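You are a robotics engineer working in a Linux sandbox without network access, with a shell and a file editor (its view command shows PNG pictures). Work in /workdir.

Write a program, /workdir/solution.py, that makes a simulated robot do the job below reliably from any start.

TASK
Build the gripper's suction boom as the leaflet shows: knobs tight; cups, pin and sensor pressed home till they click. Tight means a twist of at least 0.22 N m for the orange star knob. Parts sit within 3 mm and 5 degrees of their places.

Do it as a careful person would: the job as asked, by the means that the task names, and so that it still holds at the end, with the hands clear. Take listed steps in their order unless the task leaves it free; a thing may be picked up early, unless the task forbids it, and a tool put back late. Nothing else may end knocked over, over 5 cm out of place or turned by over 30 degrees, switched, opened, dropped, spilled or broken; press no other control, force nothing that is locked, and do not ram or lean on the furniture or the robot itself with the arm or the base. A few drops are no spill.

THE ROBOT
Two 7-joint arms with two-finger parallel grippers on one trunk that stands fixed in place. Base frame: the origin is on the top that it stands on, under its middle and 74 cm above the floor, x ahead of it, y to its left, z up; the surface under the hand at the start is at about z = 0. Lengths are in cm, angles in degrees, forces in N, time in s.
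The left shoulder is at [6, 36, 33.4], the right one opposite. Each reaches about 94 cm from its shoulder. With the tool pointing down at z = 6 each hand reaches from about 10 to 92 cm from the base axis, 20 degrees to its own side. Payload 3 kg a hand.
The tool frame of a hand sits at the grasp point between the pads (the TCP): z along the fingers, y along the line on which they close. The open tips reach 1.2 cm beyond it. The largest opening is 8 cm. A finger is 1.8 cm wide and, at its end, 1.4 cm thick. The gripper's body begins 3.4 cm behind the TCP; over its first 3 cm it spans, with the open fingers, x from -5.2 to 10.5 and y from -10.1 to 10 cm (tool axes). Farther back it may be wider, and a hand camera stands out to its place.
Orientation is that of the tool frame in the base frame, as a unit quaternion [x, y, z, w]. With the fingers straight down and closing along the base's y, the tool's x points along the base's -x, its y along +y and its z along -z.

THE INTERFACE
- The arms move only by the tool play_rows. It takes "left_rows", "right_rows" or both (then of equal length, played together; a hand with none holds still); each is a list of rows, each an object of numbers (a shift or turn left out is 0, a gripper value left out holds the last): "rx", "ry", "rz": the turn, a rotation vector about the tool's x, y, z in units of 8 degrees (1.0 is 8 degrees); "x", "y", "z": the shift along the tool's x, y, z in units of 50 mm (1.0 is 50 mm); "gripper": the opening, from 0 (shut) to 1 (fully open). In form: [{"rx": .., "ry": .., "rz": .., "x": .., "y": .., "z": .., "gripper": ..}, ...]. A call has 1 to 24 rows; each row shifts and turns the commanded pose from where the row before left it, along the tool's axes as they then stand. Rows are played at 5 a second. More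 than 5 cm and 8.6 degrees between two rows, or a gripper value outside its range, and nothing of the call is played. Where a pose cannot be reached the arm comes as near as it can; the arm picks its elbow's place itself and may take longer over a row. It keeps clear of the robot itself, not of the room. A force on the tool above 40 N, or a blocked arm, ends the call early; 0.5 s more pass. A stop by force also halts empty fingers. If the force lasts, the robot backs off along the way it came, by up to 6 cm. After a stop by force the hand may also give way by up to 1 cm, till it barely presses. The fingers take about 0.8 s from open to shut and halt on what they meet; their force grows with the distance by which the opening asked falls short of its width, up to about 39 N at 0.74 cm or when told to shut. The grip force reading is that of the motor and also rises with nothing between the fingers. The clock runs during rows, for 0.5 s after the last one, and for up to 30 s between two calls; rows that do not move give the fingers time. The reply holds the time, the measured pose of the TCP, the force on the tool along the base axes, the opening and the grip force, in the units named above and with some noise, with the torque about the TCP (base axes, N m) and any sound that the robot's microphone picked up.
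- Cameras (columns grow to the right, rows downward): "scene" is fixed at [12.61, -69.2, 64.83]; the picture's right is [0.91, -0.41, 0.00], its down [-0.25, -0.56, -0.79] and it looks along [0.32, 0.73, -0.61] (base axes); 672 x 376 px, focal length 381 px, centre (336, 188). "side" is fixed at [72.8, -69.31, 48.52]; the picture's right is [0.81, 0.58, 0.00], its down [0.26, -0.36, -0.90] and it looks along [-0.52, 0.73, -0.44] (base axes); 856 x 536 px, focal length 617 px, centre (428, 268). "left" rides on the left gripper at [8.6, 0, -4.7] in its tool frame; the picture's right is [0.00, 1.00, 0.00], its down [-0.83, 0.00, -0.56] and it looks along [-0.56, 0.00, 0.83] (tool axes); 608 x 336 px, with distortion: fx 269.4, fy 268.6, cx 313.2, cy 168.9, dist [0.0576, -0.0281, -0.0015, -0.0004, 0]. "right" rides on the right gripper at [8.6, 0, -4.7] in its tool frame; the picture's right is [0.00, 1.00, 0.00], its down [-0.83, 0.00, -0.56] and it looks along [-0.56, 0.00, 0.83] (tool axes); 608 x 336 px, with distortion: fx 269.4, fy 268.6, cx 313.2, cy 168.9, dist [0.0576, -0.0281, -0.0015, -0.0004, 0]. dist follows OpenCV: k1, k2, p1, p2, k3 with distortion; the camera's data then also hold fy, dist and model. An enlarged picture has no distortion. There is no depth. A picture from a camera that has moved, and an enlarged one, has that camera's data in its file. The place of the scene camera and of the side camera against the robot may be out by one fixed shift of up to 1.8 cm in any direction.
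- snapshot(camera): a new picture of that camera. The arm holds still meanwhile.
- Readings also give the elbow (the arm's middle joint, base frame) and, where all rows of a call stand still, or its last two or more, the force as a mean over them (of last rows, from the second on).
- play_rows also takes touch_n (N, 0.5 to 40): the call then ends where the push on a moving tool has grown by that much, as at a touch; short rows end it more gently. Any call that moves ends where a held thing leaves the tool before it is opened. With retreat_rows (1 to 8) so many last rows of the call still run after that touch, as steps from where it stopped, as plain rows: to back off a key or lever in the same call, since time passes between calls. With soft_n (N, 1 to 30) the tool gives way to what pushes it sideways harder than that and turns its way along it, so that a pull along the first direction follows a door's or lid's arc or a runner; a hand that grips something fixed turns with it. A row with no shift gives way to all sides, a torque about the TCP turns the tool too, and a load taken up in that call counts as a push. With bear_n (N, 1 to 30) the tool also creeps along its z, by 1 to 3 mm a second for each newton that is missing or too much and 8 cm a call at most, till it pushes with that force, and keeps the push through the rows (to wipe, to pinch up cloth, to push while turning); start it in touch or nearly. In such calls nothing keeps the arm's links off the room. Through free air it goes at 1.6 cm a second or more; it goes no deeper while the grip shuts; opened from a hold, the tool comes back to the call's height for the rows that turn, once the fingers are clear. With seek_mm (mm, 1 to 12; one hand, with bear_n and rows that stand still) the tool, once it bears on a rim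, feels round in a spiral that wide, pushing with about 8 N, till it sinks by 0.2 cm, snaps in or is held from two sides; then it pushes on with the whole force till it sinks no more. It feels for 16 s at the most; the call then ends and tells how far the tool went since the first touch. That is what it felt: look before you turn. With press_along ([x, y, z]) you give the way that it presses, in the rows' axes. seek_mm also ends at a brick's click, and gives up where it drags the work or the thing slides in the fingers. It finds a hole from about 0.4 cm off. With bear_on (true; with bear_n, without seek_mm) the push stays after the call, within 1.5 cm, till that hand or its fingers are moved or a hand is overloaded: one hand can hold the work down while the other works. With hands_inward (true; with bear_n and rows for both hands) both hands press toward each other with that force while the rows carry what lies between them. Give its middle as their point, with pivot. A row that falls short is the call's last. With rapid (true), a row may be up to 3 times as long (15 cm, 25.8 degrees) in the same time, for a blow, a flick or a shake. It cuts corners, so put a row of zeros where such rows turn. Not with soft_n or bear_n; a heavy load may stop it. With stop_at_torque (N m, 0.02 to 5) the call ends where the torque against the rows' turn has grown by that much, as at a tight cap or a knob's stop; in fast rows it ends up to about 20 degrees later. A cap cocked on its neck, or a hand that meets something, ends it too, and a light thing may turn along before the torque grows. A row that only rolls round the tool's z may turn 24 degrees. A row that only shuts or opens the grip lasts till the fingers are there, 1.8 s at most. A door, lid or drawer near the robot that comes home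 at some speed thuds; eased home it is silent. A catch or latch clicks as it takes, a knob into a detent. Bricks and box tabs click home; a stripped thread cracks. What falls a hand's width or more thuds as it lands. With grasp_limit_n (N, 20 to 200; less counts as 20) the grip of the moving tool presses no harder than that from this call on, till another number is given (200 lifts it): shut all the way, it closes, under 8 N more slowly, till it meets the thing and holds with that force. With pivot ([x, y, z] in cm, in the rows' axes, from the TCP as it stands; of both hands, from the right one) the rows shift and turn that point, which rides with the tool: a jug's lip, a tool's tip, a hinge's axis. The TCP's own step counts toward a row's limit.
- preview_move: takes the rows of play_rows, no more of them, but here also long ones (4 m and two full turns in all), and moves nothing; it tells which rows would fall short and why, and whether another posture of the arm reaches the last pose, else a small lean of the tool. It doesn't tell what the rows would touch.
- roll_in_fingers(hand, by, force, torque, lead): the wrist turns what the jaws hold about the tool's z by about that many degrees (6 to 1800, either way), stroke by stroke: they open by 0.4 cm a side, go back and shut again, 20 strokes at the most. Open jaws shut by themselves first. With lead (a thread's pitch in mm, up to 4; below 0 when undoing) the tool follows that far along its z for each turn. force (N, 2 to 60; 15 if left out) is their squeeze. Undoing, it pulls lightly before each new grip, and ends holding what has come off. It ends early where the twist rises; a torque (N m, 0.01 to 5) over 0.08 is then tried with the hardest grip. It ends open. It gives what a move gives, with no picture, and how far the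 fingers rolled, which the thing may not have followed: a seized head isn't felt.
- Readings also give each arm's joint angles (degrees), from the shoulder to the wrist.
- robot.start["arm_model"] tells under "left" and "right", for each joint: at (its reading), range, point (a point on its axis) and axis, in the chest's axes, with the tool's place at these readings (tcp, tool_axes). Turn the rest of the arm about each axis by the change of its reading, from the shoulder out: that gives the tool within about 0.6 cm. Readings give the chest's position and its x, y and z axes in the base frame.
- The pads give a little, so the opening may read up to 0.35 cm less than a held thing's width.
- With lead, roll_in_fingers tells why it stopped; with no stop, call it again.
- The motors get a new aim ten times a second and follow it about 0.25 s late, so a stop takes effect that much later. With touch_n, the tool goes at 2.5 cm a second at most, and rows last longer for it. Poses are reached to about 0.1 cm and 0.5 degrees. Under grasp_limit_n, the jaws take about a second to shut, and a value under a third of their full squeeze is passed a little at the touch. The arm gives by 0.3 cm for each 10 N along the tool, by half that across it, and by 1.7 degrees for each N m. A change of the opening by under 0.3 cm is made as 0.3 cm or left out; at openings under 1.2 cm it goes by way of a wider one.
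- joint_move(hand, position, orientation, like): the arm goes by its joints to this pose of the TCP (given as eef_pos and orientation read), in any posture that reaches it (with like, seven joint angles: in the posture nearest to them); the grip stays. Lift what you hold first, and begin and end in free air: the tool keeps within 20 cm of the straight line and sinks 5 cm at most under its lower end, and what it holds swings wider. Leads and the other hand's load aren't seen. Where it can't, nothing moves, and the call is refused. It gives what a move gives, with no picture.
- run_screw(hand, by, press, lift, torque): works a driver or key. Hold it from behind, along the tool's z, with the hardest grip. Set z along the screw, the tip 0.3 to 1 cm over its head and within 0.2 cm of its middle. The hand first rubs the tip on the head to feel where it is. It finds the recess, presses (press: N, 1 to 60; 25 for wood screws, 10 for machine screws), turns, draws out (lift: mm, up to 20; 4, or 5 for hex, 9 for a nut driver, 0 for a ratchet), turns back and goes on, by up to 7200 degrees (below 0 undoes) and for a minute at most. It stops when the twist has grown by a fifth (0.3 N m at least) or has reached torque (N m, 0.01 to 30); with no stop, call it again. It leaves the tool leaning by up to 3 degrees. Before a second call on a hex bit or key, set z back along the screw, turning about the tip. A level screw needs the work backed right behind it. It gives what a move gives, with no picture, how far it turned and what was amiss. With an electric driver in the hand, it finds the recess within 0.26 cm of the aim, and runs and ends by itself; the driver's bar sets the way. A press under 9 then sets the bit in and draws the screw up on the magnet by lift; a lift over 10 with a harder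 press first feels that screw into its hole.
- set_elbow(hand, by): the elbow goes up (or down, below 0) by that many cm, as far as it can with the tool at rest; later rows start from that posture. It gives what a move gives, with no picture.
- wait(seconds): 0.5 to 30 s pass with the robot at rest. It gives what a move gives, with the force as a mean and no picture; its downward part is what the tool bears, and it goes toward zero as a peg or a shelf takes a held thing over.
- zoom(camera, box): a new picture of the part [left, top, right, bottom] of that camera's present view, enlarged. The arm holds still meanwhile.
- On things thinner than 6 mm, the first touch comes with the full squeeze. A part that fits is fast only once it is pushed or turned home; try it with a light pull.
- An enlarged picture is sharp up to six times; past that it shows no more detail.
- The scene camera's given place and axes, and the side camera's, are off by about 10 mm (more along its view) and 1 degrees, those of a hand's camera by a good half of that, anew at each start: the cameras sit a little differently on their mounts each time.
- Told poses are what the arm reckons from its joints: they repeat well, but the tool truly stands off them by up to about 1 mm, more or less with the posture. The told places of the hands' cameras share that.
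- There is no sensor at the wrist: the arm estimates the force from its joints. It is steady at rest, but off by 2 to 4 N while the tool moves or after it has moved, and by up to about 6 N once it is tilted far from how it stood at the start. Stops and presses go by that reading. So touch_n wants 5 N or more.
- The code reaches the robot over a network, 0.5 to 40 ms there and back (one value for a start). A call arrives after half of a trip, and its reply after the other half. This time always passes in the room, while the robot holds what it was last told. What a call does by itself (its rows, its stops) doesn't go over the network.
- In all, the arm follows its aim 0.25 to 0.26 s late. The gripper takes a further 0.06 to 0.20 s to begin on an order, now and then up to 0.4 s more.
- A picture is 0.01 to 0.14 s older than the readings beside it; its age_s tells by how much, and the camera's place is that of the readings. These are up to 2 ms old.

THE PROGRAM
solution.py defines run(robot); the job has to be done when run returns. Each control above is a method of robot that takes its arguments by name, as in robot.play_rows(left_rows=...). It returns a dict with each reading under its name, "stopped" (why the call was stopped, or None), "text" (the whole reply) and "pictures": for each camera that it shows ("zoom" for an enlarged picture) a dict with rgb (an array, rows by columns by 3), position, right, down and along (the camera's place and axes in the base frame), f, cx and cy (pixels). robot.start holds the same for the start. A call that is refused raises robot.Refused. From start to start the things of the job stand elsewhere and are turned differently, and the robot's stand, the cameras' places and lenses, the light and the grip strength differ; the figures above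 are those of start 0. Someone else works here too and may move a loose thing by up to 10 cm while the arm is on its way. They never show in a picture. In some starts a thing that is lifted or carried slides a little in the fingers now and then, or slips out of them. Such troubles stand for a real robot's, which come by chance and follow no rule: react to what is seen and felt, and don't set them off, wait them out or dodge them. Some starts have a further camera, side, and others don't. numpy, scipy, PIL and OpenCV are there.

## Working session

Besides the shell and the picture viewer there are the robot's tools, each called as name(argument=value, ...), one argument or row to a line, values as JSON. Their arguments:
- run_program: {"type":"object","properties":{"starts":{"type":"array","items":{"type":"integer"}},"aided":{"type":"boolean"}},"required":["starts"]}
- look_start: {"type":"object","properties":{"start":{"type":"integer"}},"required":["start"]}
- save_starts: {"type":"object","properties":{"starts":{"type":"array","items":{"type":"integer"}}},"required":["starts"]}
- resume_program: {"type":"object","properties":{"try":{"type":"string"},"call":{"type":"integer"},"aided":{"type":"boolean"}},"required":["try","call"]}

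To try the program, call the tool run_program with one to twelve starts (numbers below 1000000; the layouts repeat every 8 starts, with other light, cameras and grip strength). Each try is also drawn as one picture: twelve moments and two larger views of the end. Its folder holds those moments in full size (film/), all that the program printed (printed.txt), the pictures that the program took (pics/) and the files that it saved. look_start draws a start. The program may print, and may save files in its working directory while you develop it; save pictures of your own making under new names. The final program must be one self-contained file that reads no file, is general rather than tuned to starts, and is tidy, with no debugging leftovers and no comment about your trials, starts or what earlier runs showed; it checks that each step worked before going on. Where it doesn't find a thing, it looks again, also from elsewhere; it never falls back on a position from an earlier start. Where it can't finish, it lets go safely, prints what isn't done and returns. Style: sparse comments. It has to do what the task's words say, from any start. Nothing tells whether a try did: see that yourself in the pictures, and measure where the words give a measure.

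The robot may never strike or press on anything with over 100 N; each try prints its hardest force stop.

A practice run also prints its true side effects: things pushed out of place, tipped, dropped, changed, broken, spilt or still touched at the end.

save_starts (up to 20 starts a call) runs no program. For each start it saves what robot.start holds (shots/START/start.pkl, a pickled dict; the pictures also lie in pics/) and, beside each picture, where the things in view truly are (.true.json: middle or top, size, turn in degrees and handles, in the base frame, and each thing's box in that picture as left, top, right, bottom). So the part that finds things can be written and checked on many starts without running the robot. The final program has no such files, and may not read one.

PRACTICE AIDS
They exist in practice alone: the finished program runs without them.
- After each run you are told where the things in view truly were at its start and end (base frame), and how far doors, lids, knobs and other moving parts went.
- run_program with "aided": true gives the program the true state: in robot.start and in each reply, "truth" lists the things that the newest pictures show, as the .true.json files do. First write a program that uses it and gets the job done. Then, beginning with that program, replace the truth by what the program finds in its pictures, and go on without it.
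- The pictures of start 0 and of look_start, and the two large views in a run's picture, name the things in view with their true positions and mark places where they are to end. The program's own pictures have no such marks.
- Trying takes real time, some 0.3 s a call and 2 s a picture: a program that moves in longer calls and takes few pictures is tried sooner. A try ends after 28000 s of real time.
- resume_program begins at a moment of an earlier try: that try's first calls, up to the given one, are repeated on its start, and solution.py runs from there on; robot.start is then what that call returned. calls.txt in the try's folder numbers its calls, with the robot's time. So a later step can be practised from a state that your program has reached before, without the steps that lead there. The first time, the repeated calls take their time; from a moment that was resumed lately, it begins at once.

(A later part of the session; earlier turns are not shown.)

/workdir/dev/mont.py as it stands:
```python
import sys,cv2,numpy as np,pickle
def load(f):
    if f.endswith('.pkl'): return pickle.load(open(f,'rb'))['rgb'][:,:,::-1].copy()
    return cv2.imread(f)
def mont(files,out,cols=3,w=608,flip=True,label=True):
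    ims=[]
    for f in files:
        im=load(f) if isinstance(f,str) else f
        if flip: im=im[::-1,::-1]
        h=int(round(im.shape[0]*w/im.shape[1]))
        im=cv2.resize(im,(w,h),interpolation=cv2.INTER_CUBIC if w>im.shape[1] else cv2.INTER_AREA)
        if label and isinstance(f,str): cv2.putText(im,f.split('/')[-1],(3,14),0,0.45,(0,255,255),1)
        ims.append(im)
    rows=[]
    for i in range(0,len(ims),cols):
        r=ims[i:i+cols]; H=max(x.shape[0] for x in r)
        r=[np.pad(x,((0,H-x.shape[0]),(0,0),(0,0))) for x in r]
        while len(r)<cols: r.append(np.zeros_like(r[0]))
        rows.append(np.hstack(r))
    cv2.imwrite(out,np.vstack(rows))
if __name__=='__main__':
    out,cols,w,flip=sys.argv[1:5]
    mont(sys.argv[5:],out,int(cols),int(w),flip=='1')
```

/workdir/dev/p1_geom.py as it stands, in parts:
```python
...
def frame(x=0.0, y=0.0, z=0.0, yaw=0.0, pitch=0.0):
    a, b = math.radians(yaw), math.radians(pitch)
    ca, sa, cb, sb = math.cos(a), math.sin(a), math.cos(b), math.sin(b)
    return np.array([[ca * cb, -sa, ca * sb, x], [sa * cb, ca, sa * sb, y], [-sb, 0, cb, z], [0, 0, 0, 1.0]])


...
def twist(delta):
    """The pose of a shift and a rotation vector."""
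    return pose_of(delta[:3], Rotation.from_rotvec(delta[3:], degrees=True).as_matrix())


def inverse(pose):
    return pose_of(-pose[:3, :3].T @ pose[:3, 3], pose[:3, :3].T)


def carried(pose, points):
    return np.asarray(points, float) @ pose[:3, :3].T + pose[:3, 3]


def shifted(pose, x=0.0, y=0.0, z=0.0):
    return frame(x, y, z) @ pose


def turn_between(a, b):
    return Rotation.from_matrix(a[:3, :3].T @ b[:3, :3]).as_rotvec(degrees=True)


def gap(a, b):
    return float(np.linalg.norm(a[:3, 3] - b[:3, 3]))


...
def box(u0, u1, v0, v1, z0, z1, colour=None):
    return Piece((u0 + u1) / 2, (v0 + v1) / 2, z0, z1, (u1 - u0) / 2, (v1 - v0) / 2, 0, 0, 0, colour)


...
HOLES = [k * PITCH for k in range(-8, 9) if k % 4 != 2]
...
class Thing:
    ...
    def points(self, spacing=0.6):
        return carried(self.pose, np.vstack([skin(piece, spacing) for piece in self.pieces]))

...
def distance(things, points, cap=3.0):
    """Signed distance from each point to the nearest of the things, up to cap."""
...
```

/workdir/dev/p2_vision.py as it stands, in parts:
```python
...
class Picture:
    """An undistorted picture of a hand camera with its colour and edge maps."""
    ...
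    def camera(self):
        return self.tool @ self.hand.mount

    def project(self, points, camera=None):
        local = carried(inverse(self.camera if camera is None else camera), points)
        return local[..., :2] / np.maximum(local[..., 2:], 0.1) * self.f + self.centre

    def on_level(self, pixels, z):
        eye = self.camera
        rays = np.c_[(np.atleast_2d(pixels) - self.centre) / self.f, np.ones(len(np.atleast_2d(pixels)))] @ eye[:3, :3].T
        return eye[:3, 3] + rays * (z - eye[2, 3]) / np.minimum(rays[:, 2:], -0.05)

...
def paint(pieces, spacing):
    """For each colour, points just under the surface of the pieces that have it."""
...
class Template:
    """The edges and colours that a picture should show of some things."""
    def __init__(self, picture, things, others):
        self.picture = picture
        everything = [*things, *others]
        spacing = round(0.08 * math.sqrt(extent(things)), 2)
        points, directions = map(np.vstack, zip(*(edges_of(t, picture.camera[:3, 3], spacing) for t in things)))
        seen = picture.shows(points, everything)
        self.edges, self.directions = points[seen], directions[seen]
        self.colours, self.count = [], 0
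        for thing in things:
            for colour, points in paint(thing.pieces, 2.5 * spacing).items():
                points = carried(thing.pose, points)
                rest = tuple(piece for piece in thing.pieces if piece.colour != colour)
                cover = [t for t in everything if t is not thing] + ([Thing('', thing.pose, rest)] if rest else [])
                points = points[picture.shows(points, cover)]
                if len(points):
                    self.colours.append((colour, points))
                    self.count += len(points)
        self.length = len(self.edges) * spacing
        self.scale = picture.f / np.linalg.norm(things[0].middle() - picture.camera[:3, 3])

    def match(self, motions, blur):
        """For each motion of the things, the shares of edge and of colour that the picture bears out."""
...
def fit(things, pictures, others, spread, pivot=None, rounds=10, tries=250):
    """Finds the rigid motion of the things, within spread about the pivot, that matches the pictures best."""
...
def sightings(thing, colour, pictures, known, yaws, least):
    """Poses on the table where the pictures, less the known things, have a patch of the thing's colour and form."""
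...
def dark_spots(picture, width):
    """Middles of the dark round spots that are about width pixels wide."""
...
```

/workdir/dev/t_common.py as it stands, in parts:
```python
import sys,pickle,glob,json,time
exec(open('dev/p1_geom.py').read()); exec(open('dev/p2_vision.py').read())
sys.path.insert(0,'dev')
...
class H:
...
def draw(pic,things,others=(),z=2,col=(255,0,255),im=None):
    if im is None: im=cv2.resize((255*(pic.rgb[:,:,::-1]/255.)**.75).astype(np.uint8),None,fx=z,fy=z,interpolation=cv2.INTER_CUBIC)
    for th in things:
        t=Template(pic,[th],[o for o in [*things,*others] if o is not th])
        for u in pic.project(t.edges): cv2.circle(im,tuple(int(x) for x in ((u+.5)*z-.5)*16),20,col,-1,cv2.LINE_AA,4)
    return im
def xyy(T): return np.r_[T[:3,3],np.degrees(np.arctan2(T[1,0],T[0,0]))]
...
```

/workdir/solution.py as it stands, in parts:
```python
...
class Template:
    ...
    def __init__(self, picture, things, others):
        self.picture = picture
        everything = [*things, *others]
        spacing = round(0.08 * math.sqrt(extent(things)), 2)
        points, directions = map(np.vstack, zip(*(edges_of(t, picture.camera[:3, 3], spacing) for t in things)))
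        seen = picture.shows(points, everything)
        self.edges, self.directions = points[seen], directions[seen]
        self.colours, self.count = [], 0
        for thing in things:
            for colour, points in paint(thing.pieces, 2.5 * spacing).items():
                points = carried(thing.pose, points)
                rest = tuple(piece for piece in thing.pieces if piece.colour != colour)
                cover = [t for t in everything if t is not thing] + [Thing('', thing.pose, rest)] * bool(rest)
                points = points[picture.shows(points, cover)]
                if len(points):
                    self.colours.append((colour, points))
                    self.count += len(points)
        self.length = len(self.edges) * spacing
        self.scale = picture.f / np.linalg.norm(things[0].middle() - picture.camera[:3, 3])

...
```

run_program(
  starts=[1,2,3,4,5,6,7,8],
  aided=true,
)

```text
start 1: the program ran to its end; ended at 30 s after 27 calls; force stops 0; side effects: none; picture: runs/013_start1/film.png
truly, at the start (base frame, cm): black cup arm middle [26.8, 48.5, 3.7], turned -79.0 degrees; yellow stem spring middle [35.2, 40.4, 1.7], turned -66.0 degrees; black cup arm middle [12.0, 51.4, 3.7], turned -98.0 degrees; yellow stem spring middle [35.3, 46.1, 1.7], turned -71.0 degrees; black cup arm middle [20.0, 60.3, 3.7], turned -61.0 degrees; yellow stem spring middle [35.6, 60.7, 1.7], turned -94.0 degrees; red locator block middle [24.0, -10.5, 1.5], turned -114.0 degrees; blue bellows cup middle [38.0, -4.0, 2.9], turned -90.0 degrees; blue bellows cup middle [38.0, -12.0, 2.9], turned -90.0 degrees; blue bellows cup middle [38.0, -20.0, 2.9], turned -90.0 degrees; tall locating pin middle [21.0, -22.0, 5.6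], turned -90.0 degrees; orange-tipped sensor middle [27.0, -22.0, 4.6], turned -90.0 degrees; orange star knob middle [39.1, 33.3, 1.2], turned -100.0 degrees; orange star knob middle [29.1, 15.1, 1.2], turned -127.0 degrees; orange star knob middle [32.4, 31.9, 1.2], turned -70.0 degrees; orange star knob middle [32.4, 5.8, 1.2], turned -121.0 degrees
truly, at the end (base frame, cm): black cup arm middle [26.8, 48.5, 3.7], turned -79.0 degrees; yellow stem spring middle [35.2, 40.4, 1.7], turned -66.0 degrees; black cup arm middle [12.0, 51.4, 3.7], turned -98.0 degrees; yellow stem spring middle [35.3, 46.1, 1.7], turned -71.0 degrees; black cup arm middle [20.0, 60.3, 3.7], turned -61.0 degrees; yellow stem spring middle [35.6, 60.7, 1.7], turned -94.0 degrees; red locator block middle [24.0, -10.5, 1.5], turned -114.0 degrees; blue bellows cup middle [38.0, -4.0, 2.9], turned -90.0 degrees; blue bellows cup middle [38.0, -12.0, 2.9], turned -90.0 degrees; blue bellows cup middle [38.0, -20.0, 2.9], turned -90.0 degrees; tall locating pin middle [21.0, -22.0, 5.6], turned -90.0 degrees; orange-tipped sensor middle [27.0, -22.0, 4.6], turned -90.0 degrees; orange star knob middle [39.1, 33.3, 1.2], turned -100.0 degrees; orange star knob middle [29.1, 15.1, 1.2], turned -127.0 degrees; orange star knob middle [32.4, 31.9, 1.2], turned -70.0 degrees; orange star knob middle [32.4, 5.8, 1.2], turned -121.0 degrees

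start 2: the program ran to its end; ended at 30 s after 27 calls; force stops 0; side effects: none; picture: runs/013_start2/film.png
truly, at the start (base frame, cm): black cup arm middle [29.2, 33.1, 3.7], turned -96.0 degrees; yellow stem spring middle [50.0, 24.2, 1.7], turned -117.0 degrees; black cup arm middle [24.5, 40.8, 3.7], turned -93.0 degrees; yellow stem spring middle [48.3, 33.0, 1.7], turned -63.0 degrees; black cup arm middle [34.3, 49.0, 3.7], turned -103.0 degrees; yellow stem spring middle [47.5, 42.1, 1.7], turned -62.0 degrees; red locator block middle [28.7, -28.5, 1.5], turned -85.0 degrees; blue bellows cup middle [43.0, -19.0, 2.9], turned -90.0 degrees; blue bellows cup middle [43.0, -27.0, 2.9], turned -90.0 degrees; blue bellows cup middle [43.0, -35.0, 2.9], turned -90.0 degrees; tall locating pin middle [26.0, -37.0, 5.6], turned -90.0 degrees; orange-tipped sensor middle [32.0, -37.0, 4.6], turned -90.0 degrees; orange star knob middle [36.7, 9.4, 1.2], turned -123.0 degrees; orange star knob middle [44.0, 12.4, 1.2], turned -106.0 degrees; orange star knob middle [38.8, 0.6, 1.2], turned -110.0 degrees; orange star knob middle [36.6, -7.3, 1.2], turned -126.0 degrees
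truly, at the end (base frame, cm): black cup arm middle [29.2, 33.1, 3.7], turned -96.0 degrees; yellow stem spring middle [50.0, 24.2, 1.7], turned -117.0 degrees; black cup arm middle [24.5, 40.8, 3.7], turned -93.0 degrees; yellow stem spring middle [48.3, 33.0, 1.7], turned -63.0 degrees; black cup arm middle [34.3, 49.0, 3.7], turned -103.0 degrees; yellow stem spring middle [47.5, 42.1, 1.7], turned -62.0 degrees; red locator block middle [28.7, -28.5, 1.5], turned -85.0 degrees; blue bellows cup middle [43.0, -19.0, 2.9], turned -90.0 degrees; blue bellows cup middle [43.0, -27.0, 2.9], turned -90.0 degrees; blue bellows cup middle [43.0, -35.0, 2.9], turned -90.0 degrees; tall locating pin middle [26.0, -37.0, 5.6], turned -90.0 degrees; orange-tipped sensor middle [32.0, -37.0, 4.6], turned -90.0 degrees; orange star knob middle [36.7, 9.4, 1.2], turned -123.0 degrees; orange star knob middle [44.0, 12.4, 1.2], turned -106.0 degrees; orange star knob middle [38.8, 0.6, 1.2], turned -110.0 degrees; orange star knob middle [36.6, -7.3, 1.2], turned -126.0 degrees

start 3: the program ran to its end; ended at 31 s after 27 calls; force stops 0; side effects: none; picture: runs/013_start3/film.png
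truly, at the start (base frame, cm): black cup arm middle [30.3, 40.5, 3.7], turned -93.0 degrees; yellow stem spring middle [46.1, 37.7, 1.7], turned -50.0 degrees; black cup arm middle [25.5, 50.2, 3.7], turned -94.0 degrees; yellow stem spring middle [34.1, 46.9, 1.7], turned -63.0 degrees; black cup arm middle [31.4, 58.1, 3.7], turned -64.0 degrees; yellow stem spring middle [40.6, 54.6, 1.7], turned -107.0 degrees; red locator block middle [15.3, -15.1, 1.5], turned -105.0 degrees; blue bellows cup middle [43.0, -9.0, 2.9], turned -90.0 degrees; blue bellows cup middle [43.0, -17.0, 2.9], turned -90.0 degrees; blue bellows cup middle [43.0, -25.0, 2.9], turned -90.0 degrees; tall locating pin middle [26.0, -27.0, 5.6], turned -90.0 degrees; orange-tipped sensor middle [32.0, -27.0, 4.6], turned -90.0 degrees; orange star knob middle [35.3, 24.3, 1.2], turned -90.0 degrees; orange star knob middle [42.4, 26.4, 1.2], turned -52.0 degrees; orange star knob middle [45.8, 20.2, 1.2], turned -69.0 degrees; orange star knob middle [46.4, 10.3, 1.2], turned -108.0 degrees
truly, at the end (base frame, cm): black cup arm middle [30.3, 40.5, 3.7], turned -93.0 degrees; yellow stem spring middle [46.1, 37.7, 1.7], turned -50.0 degrees; black cup arm middle [25.5, 50.2, 3.7], turned -94.0 degrees; yellow stem spring middle [34.1, 46.9, 1.7], turned -63.0 degrees; black cup arm middle [31.4, 58.1, 3.7], turned -64.0 degrees; yellow stem spring middle [40.6, 54.6, 1.7], turned -107.0 degrees; red locator block middle [15.3, -15.1, 1.5], turned -105.0 degrees; blue bellows cup middle [43.0, -9.0, 2.9], turned -90.0 degrees; blue bellows cup middle [43.0, -17.0, 2.9], turned -90.0 degrees; blue bellows cup middle [43.0, -25.0, 2.9], turned -90.0 degrees; tall locating pin middle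 [26.0, -27.0, 5.6], turned -90.0 degrees; orange-tipped sensor middle [32.0, -27.0, 4.6], turned -90.0 degrees; orange star knob middle [35.3, 24.3, 1.2], turned -90.0 degrees; orange star knob middle [42.4, 26.4, 1.2], turned -52.0 degrees; orange star knob middle [45.8, 20.2, 1.2], turned -69.0 degrees; orange star knob middle [46.4, 10.3, 1.2], turned -108.0 degrees

start 4: the program ran to its end; ended at 28 s after 27 calls; force stops 0; side effects: none; picture: runs/013_start4/film.png
truly, at the start (base frame, cm): black cup arm middle [25.9, 38.2, 3.7], turned -96.0 degrees; yellow stem spring middle [42.8, 29.1, 1.7], turned -74.0 degrees; black cup arm middle [29.2, 44.0, 3.7], turned -90.0 degrees; yellow stem spring middle [35.6, 35.2, 1.7], turned -80.0 degrees; black cup arm middle [19.2, 49.9, 3.7], turned -97.0 degrees; yellow stem spring middle [40.9, 38.5, 1.7], turned -127.0 degrees; red locator block middle [26.1, -22.2, 1.5], turned -111.0 degrees; blue bellows cup middle [43.0, -14.0, 2.9], turned -90.0 degrees; blue bellows cup middle [43.0, -22.0, 2.9], turned -90.0 degrees; blue bellows cup middle [43.0, -30.0, 2.9], turned -90.0 degrees; tall locating pin middle [26.0, -32.0, 5.6], turned -90.0 degrees; orange-tipped sensor middle [32.0, -32.0, 4.6], turned -90.0 degrees; orange star knob middle [38.1, 16.6, 1.2], turned -110.0 degrees; orange star knob middle [38.8, 5.2, 1.2], turned -73.0 degrees; orange star knob middle [41.2, 22.8, 1.2], turned -118.0 degrees; orange star knob middle [33.9, -1.9, 1.2], turned -117.0 degrees
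truly, at the end (base frame, cm): black cup arm middle [25.9, 38.2, 3.7], turned -96.0 degrees; yellow stem spring middle [42.8, 29.1, 1.7], turned -74.0 degrees; black cup arm middle [29.2, 44.0, 3.7], turned -90.0 degrees; yellow stem spring middle [35.6, 35.2, 1.7], turned -80.0 degrees; black cup arm middle [19.2, 49.9, 3.7], turned -97.0 degrees; yellow stem spring middle [40.9, 38.5, 1.7], turned -127.0 degrees; red locator block middle [26.1, -22.2, 1.5], turned -111.0 degrees; blue bellows cup middle [43.0, -14.0, 2.9], turned -90.0 degrees; blue bellows cup middle [43.0, -22.0, 2.9], turned -90.0 degrees; blue bellows cup middle [43.0, -30.0, 2.9], turned -90.0 degrees; tall locating pin middle [26.0, -32.0, 5.6], turned -90.0 degrees; orange-tipped sensor middle [32.0, -32.0, 4.6], turned -90.0 degrees; orange star knob middle [38.1, 16.6, 1.2], turned -110.0 degrees; orange star knob middle [38.8, 5.2, 1.2], turned -73.0 degrees; orange star knob middle [41.2, 22.8, 1.2], turned -118.0 degrees; orange star knob middle [33.9, -1.9, 1.2], turned -117.0 degrees

start 5: the program ran to its end; ended at 29 s after 27 calls; force stops 0; side effects: none; picture: runs/013_start5/film.png
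truly, at the start (base frame, cm): black cup arm middle [17.7, 21.8, 3.7], turned -59.0 degrees; yellow stem spring middle [39.2, 21.0, 1.7], turned -70.0 degrees; black cup arm middle [30.6, 22.5, 3.7], turned -90.0 degrees; yellow stem spring middle [45.6, 18.6, 1.7], turned -88.0 degrees; black cup arm middle [35.7, 40.3, 3.7], turned -96.0 degrees; yellow stem spring middle [32.1, 34.8, 1.7], turned -59.0 degrees; red locator block middle [28.1, -38.5, 1.5], turned -96.0 degrees; blue bellows cup middle [43.0, -29.0, 2.9], turned -90.0 degrees; blue bellows cup middle [43.0, -37.0, 2.9], turned -90.0 degrees; blue bellows cup middle [43.0, -45.0, 2.9], turned -90.0 degrees; tall locating pin middle [26.0, -47.0, 5.6], turned -90.0 degrees; orange-tipped sensor middle [32.0, -47.0, 4.6], turned -90.0 degrees; orange star knob middle [41.5, 12.4, 1.2], turned -113.0 degrees; orange star knob middle [37.1, -4.5, 1.2], turned -93.0 degrees; orange star knob middle [43.2, 2.2, 1.2], turned -56.0 degrees; orange star knob middle [43.5, -9.4, 1.2], turned -110.0 degrees
truly, at the end (base frame, cm): black cup arm middle [17.7, 21.8, 3.7], turned -59.0 degrees; yellow stem spring middle [39.2, 21.0, 1.7], turned -70.0 degrees; black cup arm middle [30.6, 22.5, 3.7], turned -90.0 degrees; yellow stem spring middle [45.6, 18.6, 1.7], turned -88.0 degrees; black cup arm middle [35.7, 40.3, 3.7], turned -96.0 degrees; yellow stem spring middle [32.1, 34.8, 1.7], turned -59.0 degrees; red locator block middle [28.1, -38.5, 1.5], turned -96.0 degrees; blue bellows cup middle [43.0, -29.0, 2.9], turned -90.0 degrees; blue bellows cup middle [43.0, -37.0, 2.9], turned -90.0 degrees; blue bellows cup middle [43.0, -45.0, 2.9], turned -90.0 degrees; tall locating pin middle [26.0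, -47.0, 5.6], turned -90.0 degrees; orange-tipped sensor middle [32.0, -47.0, 4.6], turned -90.0 degrees; orange star knob middle [41.5, 12.4, 1.2], turned -113.0 degrees; orange star knob middle [37.1, -4.5, 1.2], turned -93.0 degrees; orange star knob middle [43.2, 2.2, 1.2], turned -56.0 degrees; orange star knob middle [43.5, -9.4, 1.2], turned -110.0 degrees

start 6: the program ran to its end; ended at 29 s after 27 calls; force stops 0; side effects: none; picture: runs/013_start6/film.png
truly, at the start (base frame, cm): black cup arm middle [17.4, 19.3, 3.7], turned -123.0 degrees; yellow stem spring middle [43.0, 18.6, 1.7], turned -92.0 degrees; black cup arm middle [30.5, 23.6, 3.7], turned -68.0 degrees; yellow stem spring middle [46.7, 27.1, 1.7], turned -101.0 degrees; black cup arm middle [31.8, 34.4, 3.7], turned -79.0 degrees; yellow stem spring middle [51.8, 28.9, 1.7], turned -115.0 degrees; red locator block middle [32.3, -33.4, 1.5], turned -88.0 degrees; blue bellows cup middle [43.0, -29.0, 2.9], turned -90.0 degrees; blue bellows cup middle [43.0, -37.0, 2.9], turned -90.0 degrees; blue bellows cup middle [43.0, -45.0, 2.9], turned -90.0 degrees; tall locating pin middle [26.0, -47.0, 5.6], turned -90.0 degrees; orange-tipped sensor middle [32.0, -47.0, 4.6], turned -90.0 degrees; orange star knob middle [34.1, -3.4, 1.2], turned -84.0 degrees; orange star knob middle [42.3, 6.7, 1.2], turned -87.0 degrees; orange star knob middle [39.9, -6.1, 1.2], turned -92.0 degrees; orange star knob middle [45.7, -5.9, 1.2], turned -115.0 degrees
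truly, at the end (base frame, cm): black cup arm middle [17.4, 19.3, 3.7], turned -123.0 degrees; yellow stem spring middle [43.0, 18.6, 1.7], turned -92.0 degrees; black cup arm middle [30.5, 23.6, 3.7], turned -68.0 degrees; yellow stem spring middle [46.7, 27.1, 1.7], turned -101.0 degrees; black cup arm middle [31.8, 34.4, 3.7], turned -79.0 degrees; yellow stem spring middle [51.8, 28.9, 1.7], turned -115.0 degrees; red locator block middle [32.3, -33.4, 1.5], turned -88.0 degrees; blue bellows cup middle [43.0, -29.0, 2.9], turned -90.0 degrees; blue bellows cup middle [43.0, -37.0, 2.9], turned -90.0 degrees; blue bellows cup middle [43.0, -45.0, 2.9], turned -90.0 degrees; tall locating pin middle [26.0, -47.0, 5.6], turned -90.0 degrees; orange-tipped sensor middle [32.0, -47.0, 4.6], turned -90.0 degrees; orange star knob middle [34.1, -3.4, 1.2], turned -84.0 degrees; orange star knob middle [42.3, 6.7, 1.2], turned -87.0 degrees; orange star knob middle [39.9, -6.1, 1.2], turned -92.0 degrees; orange star knob middle [45.7, -5.9, 1.2], turned -115.0 degrees

start 7: the program ran to its end; ended at 28 s after 27 calls; force stops 0; side effects: none; picture: runs/013_start7/film.png
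truly, at the start (base frame, cm): black cup arm middle [21.7, 30.0, 3.7], turned -91.0 degrees; yellow stem spring middle [38.8, 27.3, 1.7], turned -87.0 degrees; black cup arm middle [25.1, 39.1, 3.7], turned -93.0 degrees; yellow stem spring middle [49.7, 36.0, 1.7], turned -117.0 degrees; black cup arm middle [31.6, 46.8, 3.7], turned -64.0 degrees; yellow stem spring middle [47.1, 30.4, 1.7], turned -76.0 degrees; red locator block middle [28.5, -27.2, 1.5], turned -68.0 degrees; blue bellows cup middle [43.0, -19.0, 2.9], turned -90.0 degrees; blue bellows cup middle [43.0, -27.0, 2.9], turned -90.0 degrees; blue bellows cup middle [43.0, -35.0, 2.9], turned -90.0 degrees; tall locating pin middle [26.0, -37.0, 5.6], turned -90.0 degrees; orange-tipped sensor middle [32.0, -37.0, 4.6], turned -90.0 degrees; orange star knob middle [42.2, 22.7, 1.2], turned -82.0 degrees; orange star knob middle [33.6, 14.2, 1.2], turned -71.0 degrees; orange star knob middle [36.4, 7.8, 1.2], turned -97.0 degrees; orange star knob middle [36.8, -7.4, 1.2], turned -116.0 degrees
truly, at the end (base frame, cm): black cup arm middle [21.7, 30.0, 3.7], turned -91.0 degrees; yellow stem spring middle [38.8, 27.3, 1.7], turned -87.0 degrees; black cup arm middle [25.1, 39.1, 3.7], turned -93.0 degrees; yellow stem spring middle [49.7, 36.0, 1.7], turned -117.0 degrees; black cup arm middle [31.6, 46.8, 3.7], turned -64.0 degrees; yellow stem spring middle [47.1, 30.4, 1.7], turned -76.0 degrees; red locator block middle [28.5, -27.2, 1.5], turned -68.0 degrees; blue bellows cup middle [43.0, -19.0, 2.9], turned -90.0 degrees; blue bellows cup middle [43.0, -27.0, 2.9], turned -90.0 degrees; blue bellows cup middle [43.0, -35.0, 2.9], turned -90.0 degrees; tall locating pin middle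 [26.0, -37.0, 5.6], turned -90.0 degrees; orange-tipped sensor middle [32.0, -37.0, 4.6], turned -90.0 degrees; orange star knob middle [42.2, 22.7, 1.2], turned -82.0 degrees; orange star knob middle [33.6, 14.2, 1.2], turned -71.0 degrees; orange star knob middle [36.4, 7.8, 1.2], turned -97.0 degrees; orange star knob middle [36.8, -7.4, 1.2], turned -116.0 degrees

start 8: the program ran to its end; ended at 28 s after 27 calls; force stops 0; side effects: none; picture: runs/013_start8/film.png
truly, at the start (base frame, cm): black cup arm middle [29.6, 30.5, 3.7], turned -88.0 degrees; yellow stem spring middle [41.3, 29.7, 1.7], turned -90.0 degrees; black cup arm middle [29.9, 38.3, 3.7], turned -87.0 degrees; yellow stem spring middle [40.6, 36.2, 1.7], turned -73.0 degrees; black cup arm middle [40.3, 50.4, 3.7], turned -60.0 degrees; yellow stem spring middle [44.6, 39.7, 1.7], turned -78.0 degrees; red locator block middle [26.0, -28.3, 1.5], turned -91.0 degrees; blue bellows cup middle [43.0, -19.0, 2.9], turned -90.0 degrees; blue bellows cup middle [43.0, -27.0, 2.9], turned -90.0 degrees; blue bellows cup middle [43.0, -35.0, 2.9], turned -90.0 degrees; tall locating pin middle [26.0, -37.0, 5.6], turned -90.0 degrees; orange-tipped sensor middle [32.0, -37.0, 4.6], turned -90.0 degrees; orange star knob middle [45.7, 20.9, 1.2], turned -68.0 degrees; orange star knob middle [38.1, -1.1, 1.2], turned -70.0 degrees; orange star knob middle [38.9, 16.4, 1.2], turned -90.0 degrees; orange star knob middle [47.0, 9.4, 1.2], turned -112.0 degrees
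truly, at the end (base frame, cm): black cup arm middle [29.6, 30.5, 3.7], turned -88.0 degrees; yellow stem spring middle [41.3, 29.7, 1.7], turned -90.0 degrees; black cup arm middle [29.9, 38.3, 3.7], turned -87.0 degrees; yellow stem spring middle [40.6, 36.2, 1.7], turned -73.0 degrees; black cup arm middle [40.3, 50.4, 3.7], turned -60.0 degrees; yellow stem spring middle [44.6, 39.7, 1.7], turned -78.0 degrees; red locator block middle [26.0, -28.3, 1.5], turned -91.0 degrees; blue bellows cup middle [43.0, -19.0, 2.9], turned -90.0 degrees; blue bellows cup middle [43.0, -27.0, 2.9], turned -90.0 degrees; blue bellows cup middle [43.0, -35.0, 2.9], turned -90.0 degrees; tall locating pin middle [26.0, -37.0, 5.6], turned -90.0 degrees; orange-tipped sensor middle [32.0, -37.0, 4.6], turned -90.0 degrees; orange star knob middle [45.7, 20.9, 1.2], turned -68.0 degrees; orange star knob middle [38.1, -1.1, 1.2], turned -70.0 degrees; orange star knob middle [38.9, 16.4, 1.2], turned -90.0 degrees; orange star knob middle [47.0, 9.4, 1.2], turned -112.0 degrees
```

```bash
cd /workdir; python - <<'E'
s=open('dev/p2_vision.py').read()
s=s.replace("[Thing('', thing.pose, rest)] * bool(rest)","([Thing('', thing.pose, rest)] if rest else [])")
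open('dev/p2_vision.py','w').write(s)
E
cat >> dev/t_common.py <<'E'
def load(f,hand=None):
    d=pickle.load(open(f,'rb')); d['rgb']=cv2.imdecode(d['png'],1)[:,:,::-1].copy()
    p=Picture(d,hand or H(d['mount']),d['tool'],d['opening']); p.d=d; p.name=f; p.truth=d['truth']; return p
def bgr(p): return p.rgb[:,:,::-1].copy()
E
python dev/t1.py | cut -c1-90; head -20 runs/013_start1/log.txt; python - <<'E'
exec(open('dev/t_common.py').read())
mont([bgr(load(f)) for s in (1,6) for f in sorted(glob.glob(f'runs/013_start{s}/p0*.pkl'))],'tmp/a.png',4,400,True)
E
```

```text
arm_top [0.118 0.081 0.    0.534] [ 0.6  1.  46.8] 0.19
arm_side [0.001 0.065 0.    1.244] [ 0.55  0.44 83.46] 0.21
blk_top [0.008 0.018 0.    0.382] [ 0.62  0.87 91.06] 0.2
knob_top [ 0.017 -0.017  0.    30.409] [ 0.79  1.   10.95] 0.08
knob_side [ 0.008 -0.044  0.    30.277] [ 0.59  1.   21.6 ] 0.11
spr_top [0.045 0.042 0.    0.   ] [ 0.85  1.   11.7 ] 0.07
spr_side [0.01  0.042 0.    0.   ] [ 0.58  0.78 22.2 ] 0.1
cup_side [-0.013  0.045  0.     0.   ] [ 0.48  0.92 71.46] 0.23
cup_top [-0.003  0.018  0.     0.   ] [ 0.76  1.   17.64] 0.11
rack_top [0.012 0.098 0.    0.   ] [ 0.55  0.95 40.94] 0.12
rack_side [ 0.015 -0.011  0.     0.   ] [ 0.44  1.   45.24] 0.08
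endL_side [0.101 0.01  0.    0.279] [  0.56   0.82 124.88] 0.16
1 5    r 24  [44.57, -46.34, 35.97] yaw -15 lean 0 F [-0.5, 0.5, 0.3] Tz 0.07 op 8.0 0.0  
2 5 [ 32.32  42.    35.31 180.   146.  ] 0.064309530411462 True
3 8    l 10  [32.29, 41.97, 35.33] yaw -0 lean 34 F [2.1, 0.6, -1.3] Tz 0.16 op 8.0 0.0  
4 8 PIC p0004 left f 270
5 8 [ 40.74  42.    35.55 180.   155.  ] 0.07039986308761434 True
6 10    l 6  [40.77, 42.05, 35.57] yaw 0 lean 25 F [0.2, 1.0, -1.0] Tz 0.02 op 8.0 0.0  
7 10 PIC p0007 left f 270
8 10 [ 39.65   8.    35.3  180.   160.  ] 0.16953284820896533 True
9 13    l 15  [39.68, 8.02, 35.29] yaw -0 lean 20 F [1.2, 1.8, -0.3] Tz 0.17 op 8.0 0.1  
10 13 PIC p0010 left f 270
11 13 [ 32.32   8.    35.31 180.   146.  ] 0.18355188171158465 True
12 15    l 5  [32.31, 8.0, 35.31] yaw -0 lean 34 F [1.7, 0.9, -1.1] Tz -0.19 op 8.0 0.0  
13 15 PIC p0013 left f 270
14 18    l 13  [44.62, 46.31, 35.91] yaw 15 lean 0 F [0.6, -0.7, 0.2] Tz 0.07 op 8.0 0.1  
15 18 [ 32.4  -42.04  35.28 180.   146.  ] 0.06421444425084405 True
16 20    r 10  [32.36, -42.08, 35.28] yaw -0 lean 34 F [0.1, -0.8, 0.9] Tz -0.11 op 8.0 0.2  
17 20 PIC p0017 right f 270
18 20 [ 40.82 -42.04  35.53 180.   155.  ] 0.07031355430733681 True
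19 22    r 6  [40.83, -42.1, 35.5] yaw -0 lean 25 F [0.4, -1.9, -0.9] Tz -0.08 op 8.0 0.1  
20 22 PIC p0020 right f 270
```

View /workdir/tmp/a.png

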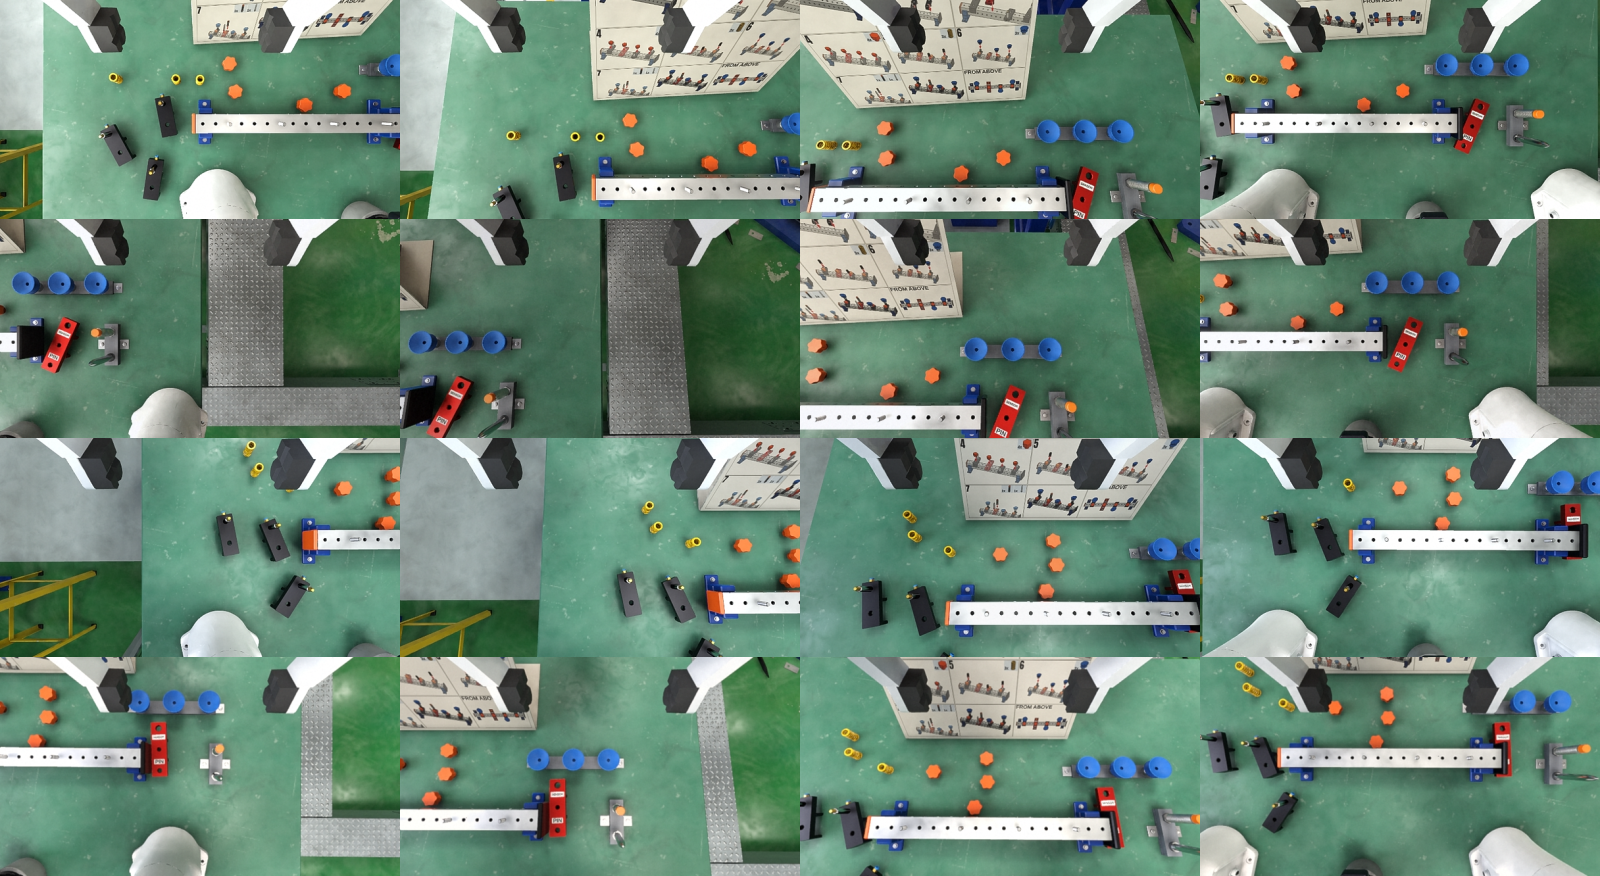

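```bash
cd /workdir; cat > dev/p4_world.py <<'E'

# ---------------------------------------------------------------- what is where

COLOURS = {'block': 'red', 'cup': 'blue', 'knob': 'orange', 'spring': 'yellow', 'arm': 'black'}
COUNTS = {'arm': 3, 'block': 1, 'knob': 4, 'spring': 3, 'cup': 3, 'sensor': 1, 'pin': 1}
SYMMETRY = {'arm': 360, 'block': 360, 'knob': 60}


def on_table(shift, turn):
    return shift, shift, 0, 0, 0, turn


def move(things, motion):
    for thing in things:
        thing.pose = motion @ thing.pose


def best_fit(guesses, pictures, others, spread, finalists=2):
    """Fits each group of things in guesses, and gives the group that matches best with its fit."""
    def run(groups, **effort):
        results = [(group, fit(group, pictures, others, spread, **effort)) for group in groups]
        for group, result in results:
            move(group, result.motion)
        return sorted(results, key=lambda item: -item[1].edge - 0.4 * item[1].colour)

    if len(guesses) > finalists:
        guesses = [group for group, _ in run(guesses, rounds=5, tries=120)[:finalists]]
    return run(guesses)[0]


def both_ways(things):
    middle = frame(*things[0].middle())
    return [things, [thing.at(middle @ frame(yaw=180) @ inverse(middle) @ thing.pose) for thing in things]]


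def calibrate(hand, pictures, boom):
    """Finds how the hand's camera truly sits, and the boom's pose, from the holes in the boom's top."""
    holes = np.array([(0, v, 7.0) for v in HOLES])
    spots = [dark_spots(p, 0.7 * p.f / (p.camera[2, 3] - 7) * abs(p.camera[2, 2])) for p in pictures]
    start, mount = boom.pose, hand.mount
    slack = np.array([1, 1, 1.5, 1, 1, 1, 5, 5, 5])

    def place(x):
        hand.mount, boom.pose = mount @ twist(x[:6]), start @ frame(x[6], x[7], 0, x[8])

    def misses(x, pairs):
        place(x)
        errors = [(p.project(carried(boom.pose, holes[k])) - at).ravel() * (p.camera[2, 3] - 7) / p.f
                  for p, (k, at) in zip(pictures, pairs)]
        return np.concatenate([*errors, 0.05 * x / slack])

    x = np.zeros(9)
    for tolerance in (1.2, 0.6, 0.25):
        pairs = []
        for picture, found in zip(pictures, spots):
            apart = np.linalg.norm(picture.on_level(found, 7)[:, None] - carried(boom.pose, holes), axis=2)
            near = apart.min(1) < tolerance
            pairs.append((apart.argmin(1)[near], found[near]))
        x = least_squares(misses, x, args=(pairs,), loss='soft_l1', f_scale=0.04).x
        errors = misses(x, pairs)[:-9]
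    return len(errors) // 2, float(np.sqrt(np.mean(errors ** 2))) if len(errors) else math.inf


class World:
    def __init__(self, hands):
        self.fixed = [Thing('base', frame(*hand.shoulder[:2])) for hand in hands] + [Thing('pole', frame())]
        self.loose, self.fitted = [], []
        self.boom = self.leaflet = self.rack = None

    def things(self, *left_out):
        return [thing for thing in self.fixed + self.fitted + self.loose if thing not in left_out]

    def find_boom(self, pictures):
        for _, pose in sightings(Thing('boom', frame()), 'grey', pictures, self.fixed, range(-90, 90, 2), 0.35)[:3]:
            (boom,), result = best_fit(both_ways([Thing('boom', pose)]), pictures, self.fixed, on_table(1.2, 1.5))
            log('boom', xyy(boom.pose), result[1:])
            if result.edge > 0.25 and result.colour > 0.55:
                self.boom = boom
                self.fixed.append(boom)
                return

    def find_leaflet(self, pictures):
        sill = Thing('leaflet', frame(), (box(0, 5, -21, 21, 0, 4, 'grey'),))
        guesses = [[Thing('leaflet', shifted(pose, z=0.3) @ frame(pitch=30))]
                   for _, pose in sightings(sill, 'grey', pictures, self.fixed, range(-40, 41, 4), 0.15)[:6]]
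        if guesses:
            (leaflet,), result = best_fit(guesses, pictures, self.fixed, on_table(2.5, 5))
            log('leaflet', xyy(leaflet.pose), result[1:])
            if result.edge > 0.25 and result.colour > 0.55:
                self.leaflet = leaflet
                self.fixed.append(leaflet)

    def find_rack(self, pictures):
        for _, pose in sightings(Thing('sensor', frame(z=0.5)), 'orange', pictures, self.things(), [0], 0.1)[:3]:
            guesses = []
            for yaw in range(0, 360, 45):
                rack = shifted(pose, z=-0.5) @ frame(yaw=yaw) @ frame(-3)
                guesses.append([Thing('sensor', pose), Thing('pin', rack @ frame(-3, 0, 0.5)), Thing('rack', rack)])
            (sensor, pin, rack), result = best_fit(guesses, pictures, self.things(), on_table(0.8, 15))
            log('rack', xyy(rack.pose), result[1:])
            if result.edge > 0.25 and result.colour > 0.55:
                self.rack = rack
                self.fixed.append(rack)
                self.loose += [sensor, pin]
                return

    def count(self, kind):
        return sum(thing.kind == kind for thing in self.loose + self.fitted)

    def forget_gone(self, picture):
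        """Drops the loose things that are not where the picture should show them."""
        for thing in list(self.loose):
            if thing.kind in COLOURS:
                template = Template(picture, [thing], self.things(thing))
                whole = len(paint(thing.pieces, template.grain)[COLOURS[thing.kind]])
                if template.count > 0.5 * whole and template.match(np.eye(4)[None], 1)[1][0] < 0.4:
                    log('GONE', thing.kind, xyy(thing.pose))
                    self.loose.remove(thing)

    def find_loose(self, pictures, kinds=COLOURS):
        for kind in kinds:
            symmetry = SYMMETRY.get(kind, 0)
            rest = Thing(kind, frame(z=0.8 * (kind == 'cup')))
            yaws = range(0, 360, 10) if symmetry == 360 else [0]
            for score, pose in sightings(rest, COLOURS[kind], pictures, self.things(), yaws, 0.25)[:10]:
                guess = Thing(kind, pose)
                if distance(self.loose, guess.middle()) < 0.3:
                    continue
                guesses = both_ways([guess]) if symmetry == 360 else [[guess]]
                (thing,), result = best_fit(guesses, pictures, self.things(), on_table(0.9, min(symmetry / 3, 12) + 8 * (symmetry == 60)))
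                sound = distance(self.things(), thing.points()).min() > -0.7
                log(kind, xyy(thing.pose), round(score, 2), np.round(result[1:], 2), sound)
                if result.edge > 0.3 and result.colour > 0.65 and sound:
                    self.loose.append(thing)

E
python - <<'E'
s=open('/workdir/dev/p2_vision.py').read()
s=s.replace("        self.colours, self.count = [], 0\n","        self.colours, self.count, self.grain = [], 0, 2.5 * spacing\n").replace("paint(thing.pieces, 2.5 * spacing)","paint(thing.pieces, self.grain)")
open('/workdir/dev/p2_vision.py','w').write(s)
E
cat >> dev/t_common.py <<'E'
exec(open('dev/p3_motion.py').read()); exec(open('dev/p4_world.py').read())
VERB=[1]
def log(*a):
    if VERB[0]: print(*a)
KN={'black cup arm':'arm','yellow stem spring':'spring','red locator block':'block','blue bellows cup':'cup','tall locating pin':'pin','orange-tipped sensor':'sensor','orange star knob':'knob'}
def true_things(pics):
    T={}
    for p in pics:
        for t in p.truth:
            k=KN.get(t['name'])
            if not k: continue
            x,y,_=t['centre']; yaw=t['yaw']+90
            P=frame(x,y,t['foot_top_z'][0],yaw+(30 if k=='knob' else 0))@frame(-2.3 if k=='arm' else 0)
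            T[(k,round(x),round(y))]=Thing(k,P)
    return list(T.values())
E
cat > dev/t2.py <<'E'
exec(open('dev/t_common.py').read())
VERB[0]=int(sys.argv[1]); ims=[]
for s in sys.argv[2:]:
    t0=time.time()
    pics=[load(f) for f in sorted(glob.glob(f'runs/013_start{s}/p0*.pkl'))]
    hs={k:H([p for p in pics if p.d['side']==k][0].d['mount']) for k in('left','right')}
    hs['left'].shoulder=np.array([6,36,33.4]); hs['right'].shoulder=np.array([6,-36,33.4])
    for p in pics: p.hand=hs[p.d['side']]
    W=World(hs.values()); W.find_boom(pics[3::4]); t1=time.time()
    for k,h in hs.items():
        m=h.mount; r=calibrate(h,[p for p in pics if p.hand is h],W.boom); log(k,r,(inverse(m)@h.mount)[:3,3],turn_between(m,h.mount),xyy(W.boom.pose))
    W.find_leaflet(pics); t2=time.time(); W.find_loose(pics); t3=time.time(); W.find_rack(pics)
    TT=true_things(pics); out=[]
    for th in W.loose:
        c=min((t for t in TT if t.kind==th.kind),key=lambda t:gap(t.pose,th.pose)); sy=SYMMETRY.get(th.kind,1)
        out.append('%s %.2f/%.0f'%(th.kind[:3],gap(c.pose,th.pose),(xyy(th.pose)[3]-xyy(c.pose)[3]+sy/2)%sy-sy/2))
    print(s,[W.count(k) for k in COUNTS],*out,np.round([t1-t0,t2-t1,t3-t2,time.time()-t3],1))
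    ims.append(draw(pics[2],W.things()[3:],z=1))
mont(ims,'tmp/a.png',3,530,True)
E
python dev/t2.py 1 1 6
```

```text
boom [25.053 17.913  0.     0.216] (0.6251769237954852, 0.7715829656997197, 715.6800000000001)
left (49, 0.016187397448646116) [-0.089  0.158 -0.707] [-0.043 -0.328  0.047] [25.089 17.966  0.     0.018]
right (21, 0.014283964738479652) [ 0.028  0.095 -0.542] [-0.134 -0.265 -0.147] [25.274 17.892  0.     0.037]
leaflet [45.645 20.991  0.3    3.082] (0.7859422373037264, 0.9406113228519889, 472.68)
block [ 24.237 -10.588   0.    -23.449] 0.81 [  0.71   0.78 499.67] True
cup [ 38.25  -12.048   0.8     0.   ] 0.93 [  0.7    0.98 186.3 ] True
cup [ 38.235 -20.097   0.8     0.   ] 0.93 [  0.69   0.98 195.48] True
cup [38.258 -4.069  0.8    0.   ] 0.89 [  0.65   0.97 275.04] True
cup [ 72.05  -60.275   0.8     0.   ] 0.33 [ 0.43  0.75 56.88] True
knob [29.3   15.041  0.    -6.71 ] 0.94 [  0.76   0.98 103.5 ] True
knob [32.527 31.852  0.    -9.563] 0.92 [  0.75   0.96 106.8 ] True
knob [ 39.262  33.27    0.    -39.105] 0.91 [  0.74   0.96 107.55] True
knob [32.622  5.758  0.    -0.209] 0.91 [  0.77   0.97 108.3 ] True
spring [35.695 60.601  0.     0.   ] 0.92 [ 0.78  0.91 44.25] True
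spring [35.259 40.384  0.     0.   ] 0.9 [ 0.8   0.89 90.  ] True
spring [35.376 46.081  0.     0.   ] 0.81 [ 0.78  0.9  88.2 ] True
arm [18.081 59.132  0.    28.605] 0.9 [  0.62   0.78 146.38] True
arm [24.603 47.967  0.    12.263] 0.74 [  0.59   0.73 280.8 ] True
arm [  55.703    3.822    0.    -164.306] 0.72 [  0.26   0.39 191.1 ] True
arm [  57.728    4.277    0.    -164.281] 0.72 [  0.25   0.36 193.7 ] True
arm [52.9    3.035 -0.    13.749] 0.72 [  0.26   0.36 246.22] True
arm [ 9.836 51.621  0.    -7.729] 0.68 [  0.62   0.69 141.18] True
arm [ 47.172 -61.013   0.      3.891] 0.64 [  0.17   0.84 141.7 ] True
rack [ 24.238 -22.029   0.      0.365] (0.5383357030866597, 0.8713312707614704, 769.08)
1 [3, 1, 4, 3, 4, 1, 1] blo 0.25/1 cup 0.25/0 cup 0.25/0 cup 0.27/0 cup 52.74/0 kno 0.21/0 kno 0.14/0 kno 0.17/1 kno 0.23/1 spr 0.14/0 spr 0.06/-0 spr 0.08/0 arm 0.11/-0 arm 0.11/1 arm 0.15/0 sen 0.24/0 pin 0.24/0 [ 2.2  3.  19.3 13.7]
boom [29.573 -7.022  0.     0.058] (0.5846067256845082, 0.8419461916116682, 712.8800000000001)
left (34, 0.014621711578683147) [-0.093  0.5    0.345] [ 0.277 -0.347  0.108] [29.819 -7.285  0.    -0.078]
right (39, 0.01921004099332618) [ 0.017  0.108 -0.921] [-0.335  0.097 -0.306] [30.02  -7.071  0.     0.025]
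leaflet [51.504 -5.899  0.3    0.182] (0.6772964307171131, 0.958580814714213, 385.32)
block [ 32.221 -33.496   0.      1.777] 0.75 [  0.66   0.74 398.75] True
cup [ 42.876 -29.193   0.8     0.   ] 0.91 [  0.62   0.91 199.8 ] True
cup [ 43.081 -45.072   0.8     0.   ] 0.89 [  0.67   0.97 145.26] True
cup [ 42.917 -37.188   0.8     0.   ] 0.89 [  0.62   0.96 212.22] True
knob [45.563 -6.017  0.     4.965] 0.92 [  0.71   0.97 134.7 ] True
knob [ 33.998  -3.536   0.    -23.093] 0.91 [  0.71   0.95 133.2 ] True
knob [39.808 -6.305  0.     2.408] 0.9 [  0.47   0.96 129.75] True
knob [ 42.215   6.527   0.    -26.606] 0.9 [  0.71   0.96 119.1 ] True
spring [42.865 18.3    0.     0.   ] 0.85 [  0.72   0.88 118.05] True
spring [51.632 28.674  0.     0.   ] 0.76 [  0.65   0.83 121.2 ] True
spring [46.64  26.986  0.     0.   ] 0.76 [  0.67   0.84 121.5 ] True
spring [ 6.246 73.243  0.     0.   ] 0.72 [ 0.31  0.63 22.2 ] True
spring [ 7.136 71.306  0.     0.   ] 0.56 [ 0.29  0.62 22.2 ] True
spring [20.483 70.925  0.     0.   ] 0.46 [ 0.23  0.57 44.4 ] True
spring [20.449 70.992  0.     0.   ] 0.43 [ 0.23  0.57 44.4 ] True
spring [24.232 72.149  0.     0.   ] 0.4 [ 0.3   0.45 44.4 ] True
spring [ 9.692 66.633  0.     0.   ] 0.34 [ 0.32  0.34 22.2 ] True
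spring [ 7.14  71.314  0.     0.   ] 0.33 [ 0.29  0.62 22.2 ] True
arm [28.278 22.503  0.    21.973] 0.87 [  0.57   0.78 533.78] True
arm [ 15.35   20.303   0.    -32.401] 0.85 [  0.58   0.73 313.3 ] True
arm [29.395 33.759  0.    10.349] 0.82 [  0.59   0.71 490.36] True
arm [ 42.856 -34.025   0.    -90.099] 0.35 [  0.34   0.51 322.14] True
arm [ 31.192 -47.136   0.    179.398] 0.33 [  0.34   0.25 348.14] True
rack [ 29.048 -47.08    0.     -0.066] (0.5574159312022241, 0.9414567120267318, 548.6)
6 [3, 1, 4, 3, 3, 1, 1] blo 0.12/-0 cup 0.23/0 cup 0.11/0 cup 0.21/0 kno 0.18/-0 kno 0.17/1 kno 0.22/-26 kno 0.19/0 spr 0.33/0 spr 0.28/0 spr 0.13/0 arm 0.25/-0 arm 0.28/1 arm 0.25/-1 sen 0.10/-0 pin 0.09/-0 [ 1.9  2.7 21.2  9.9]
```

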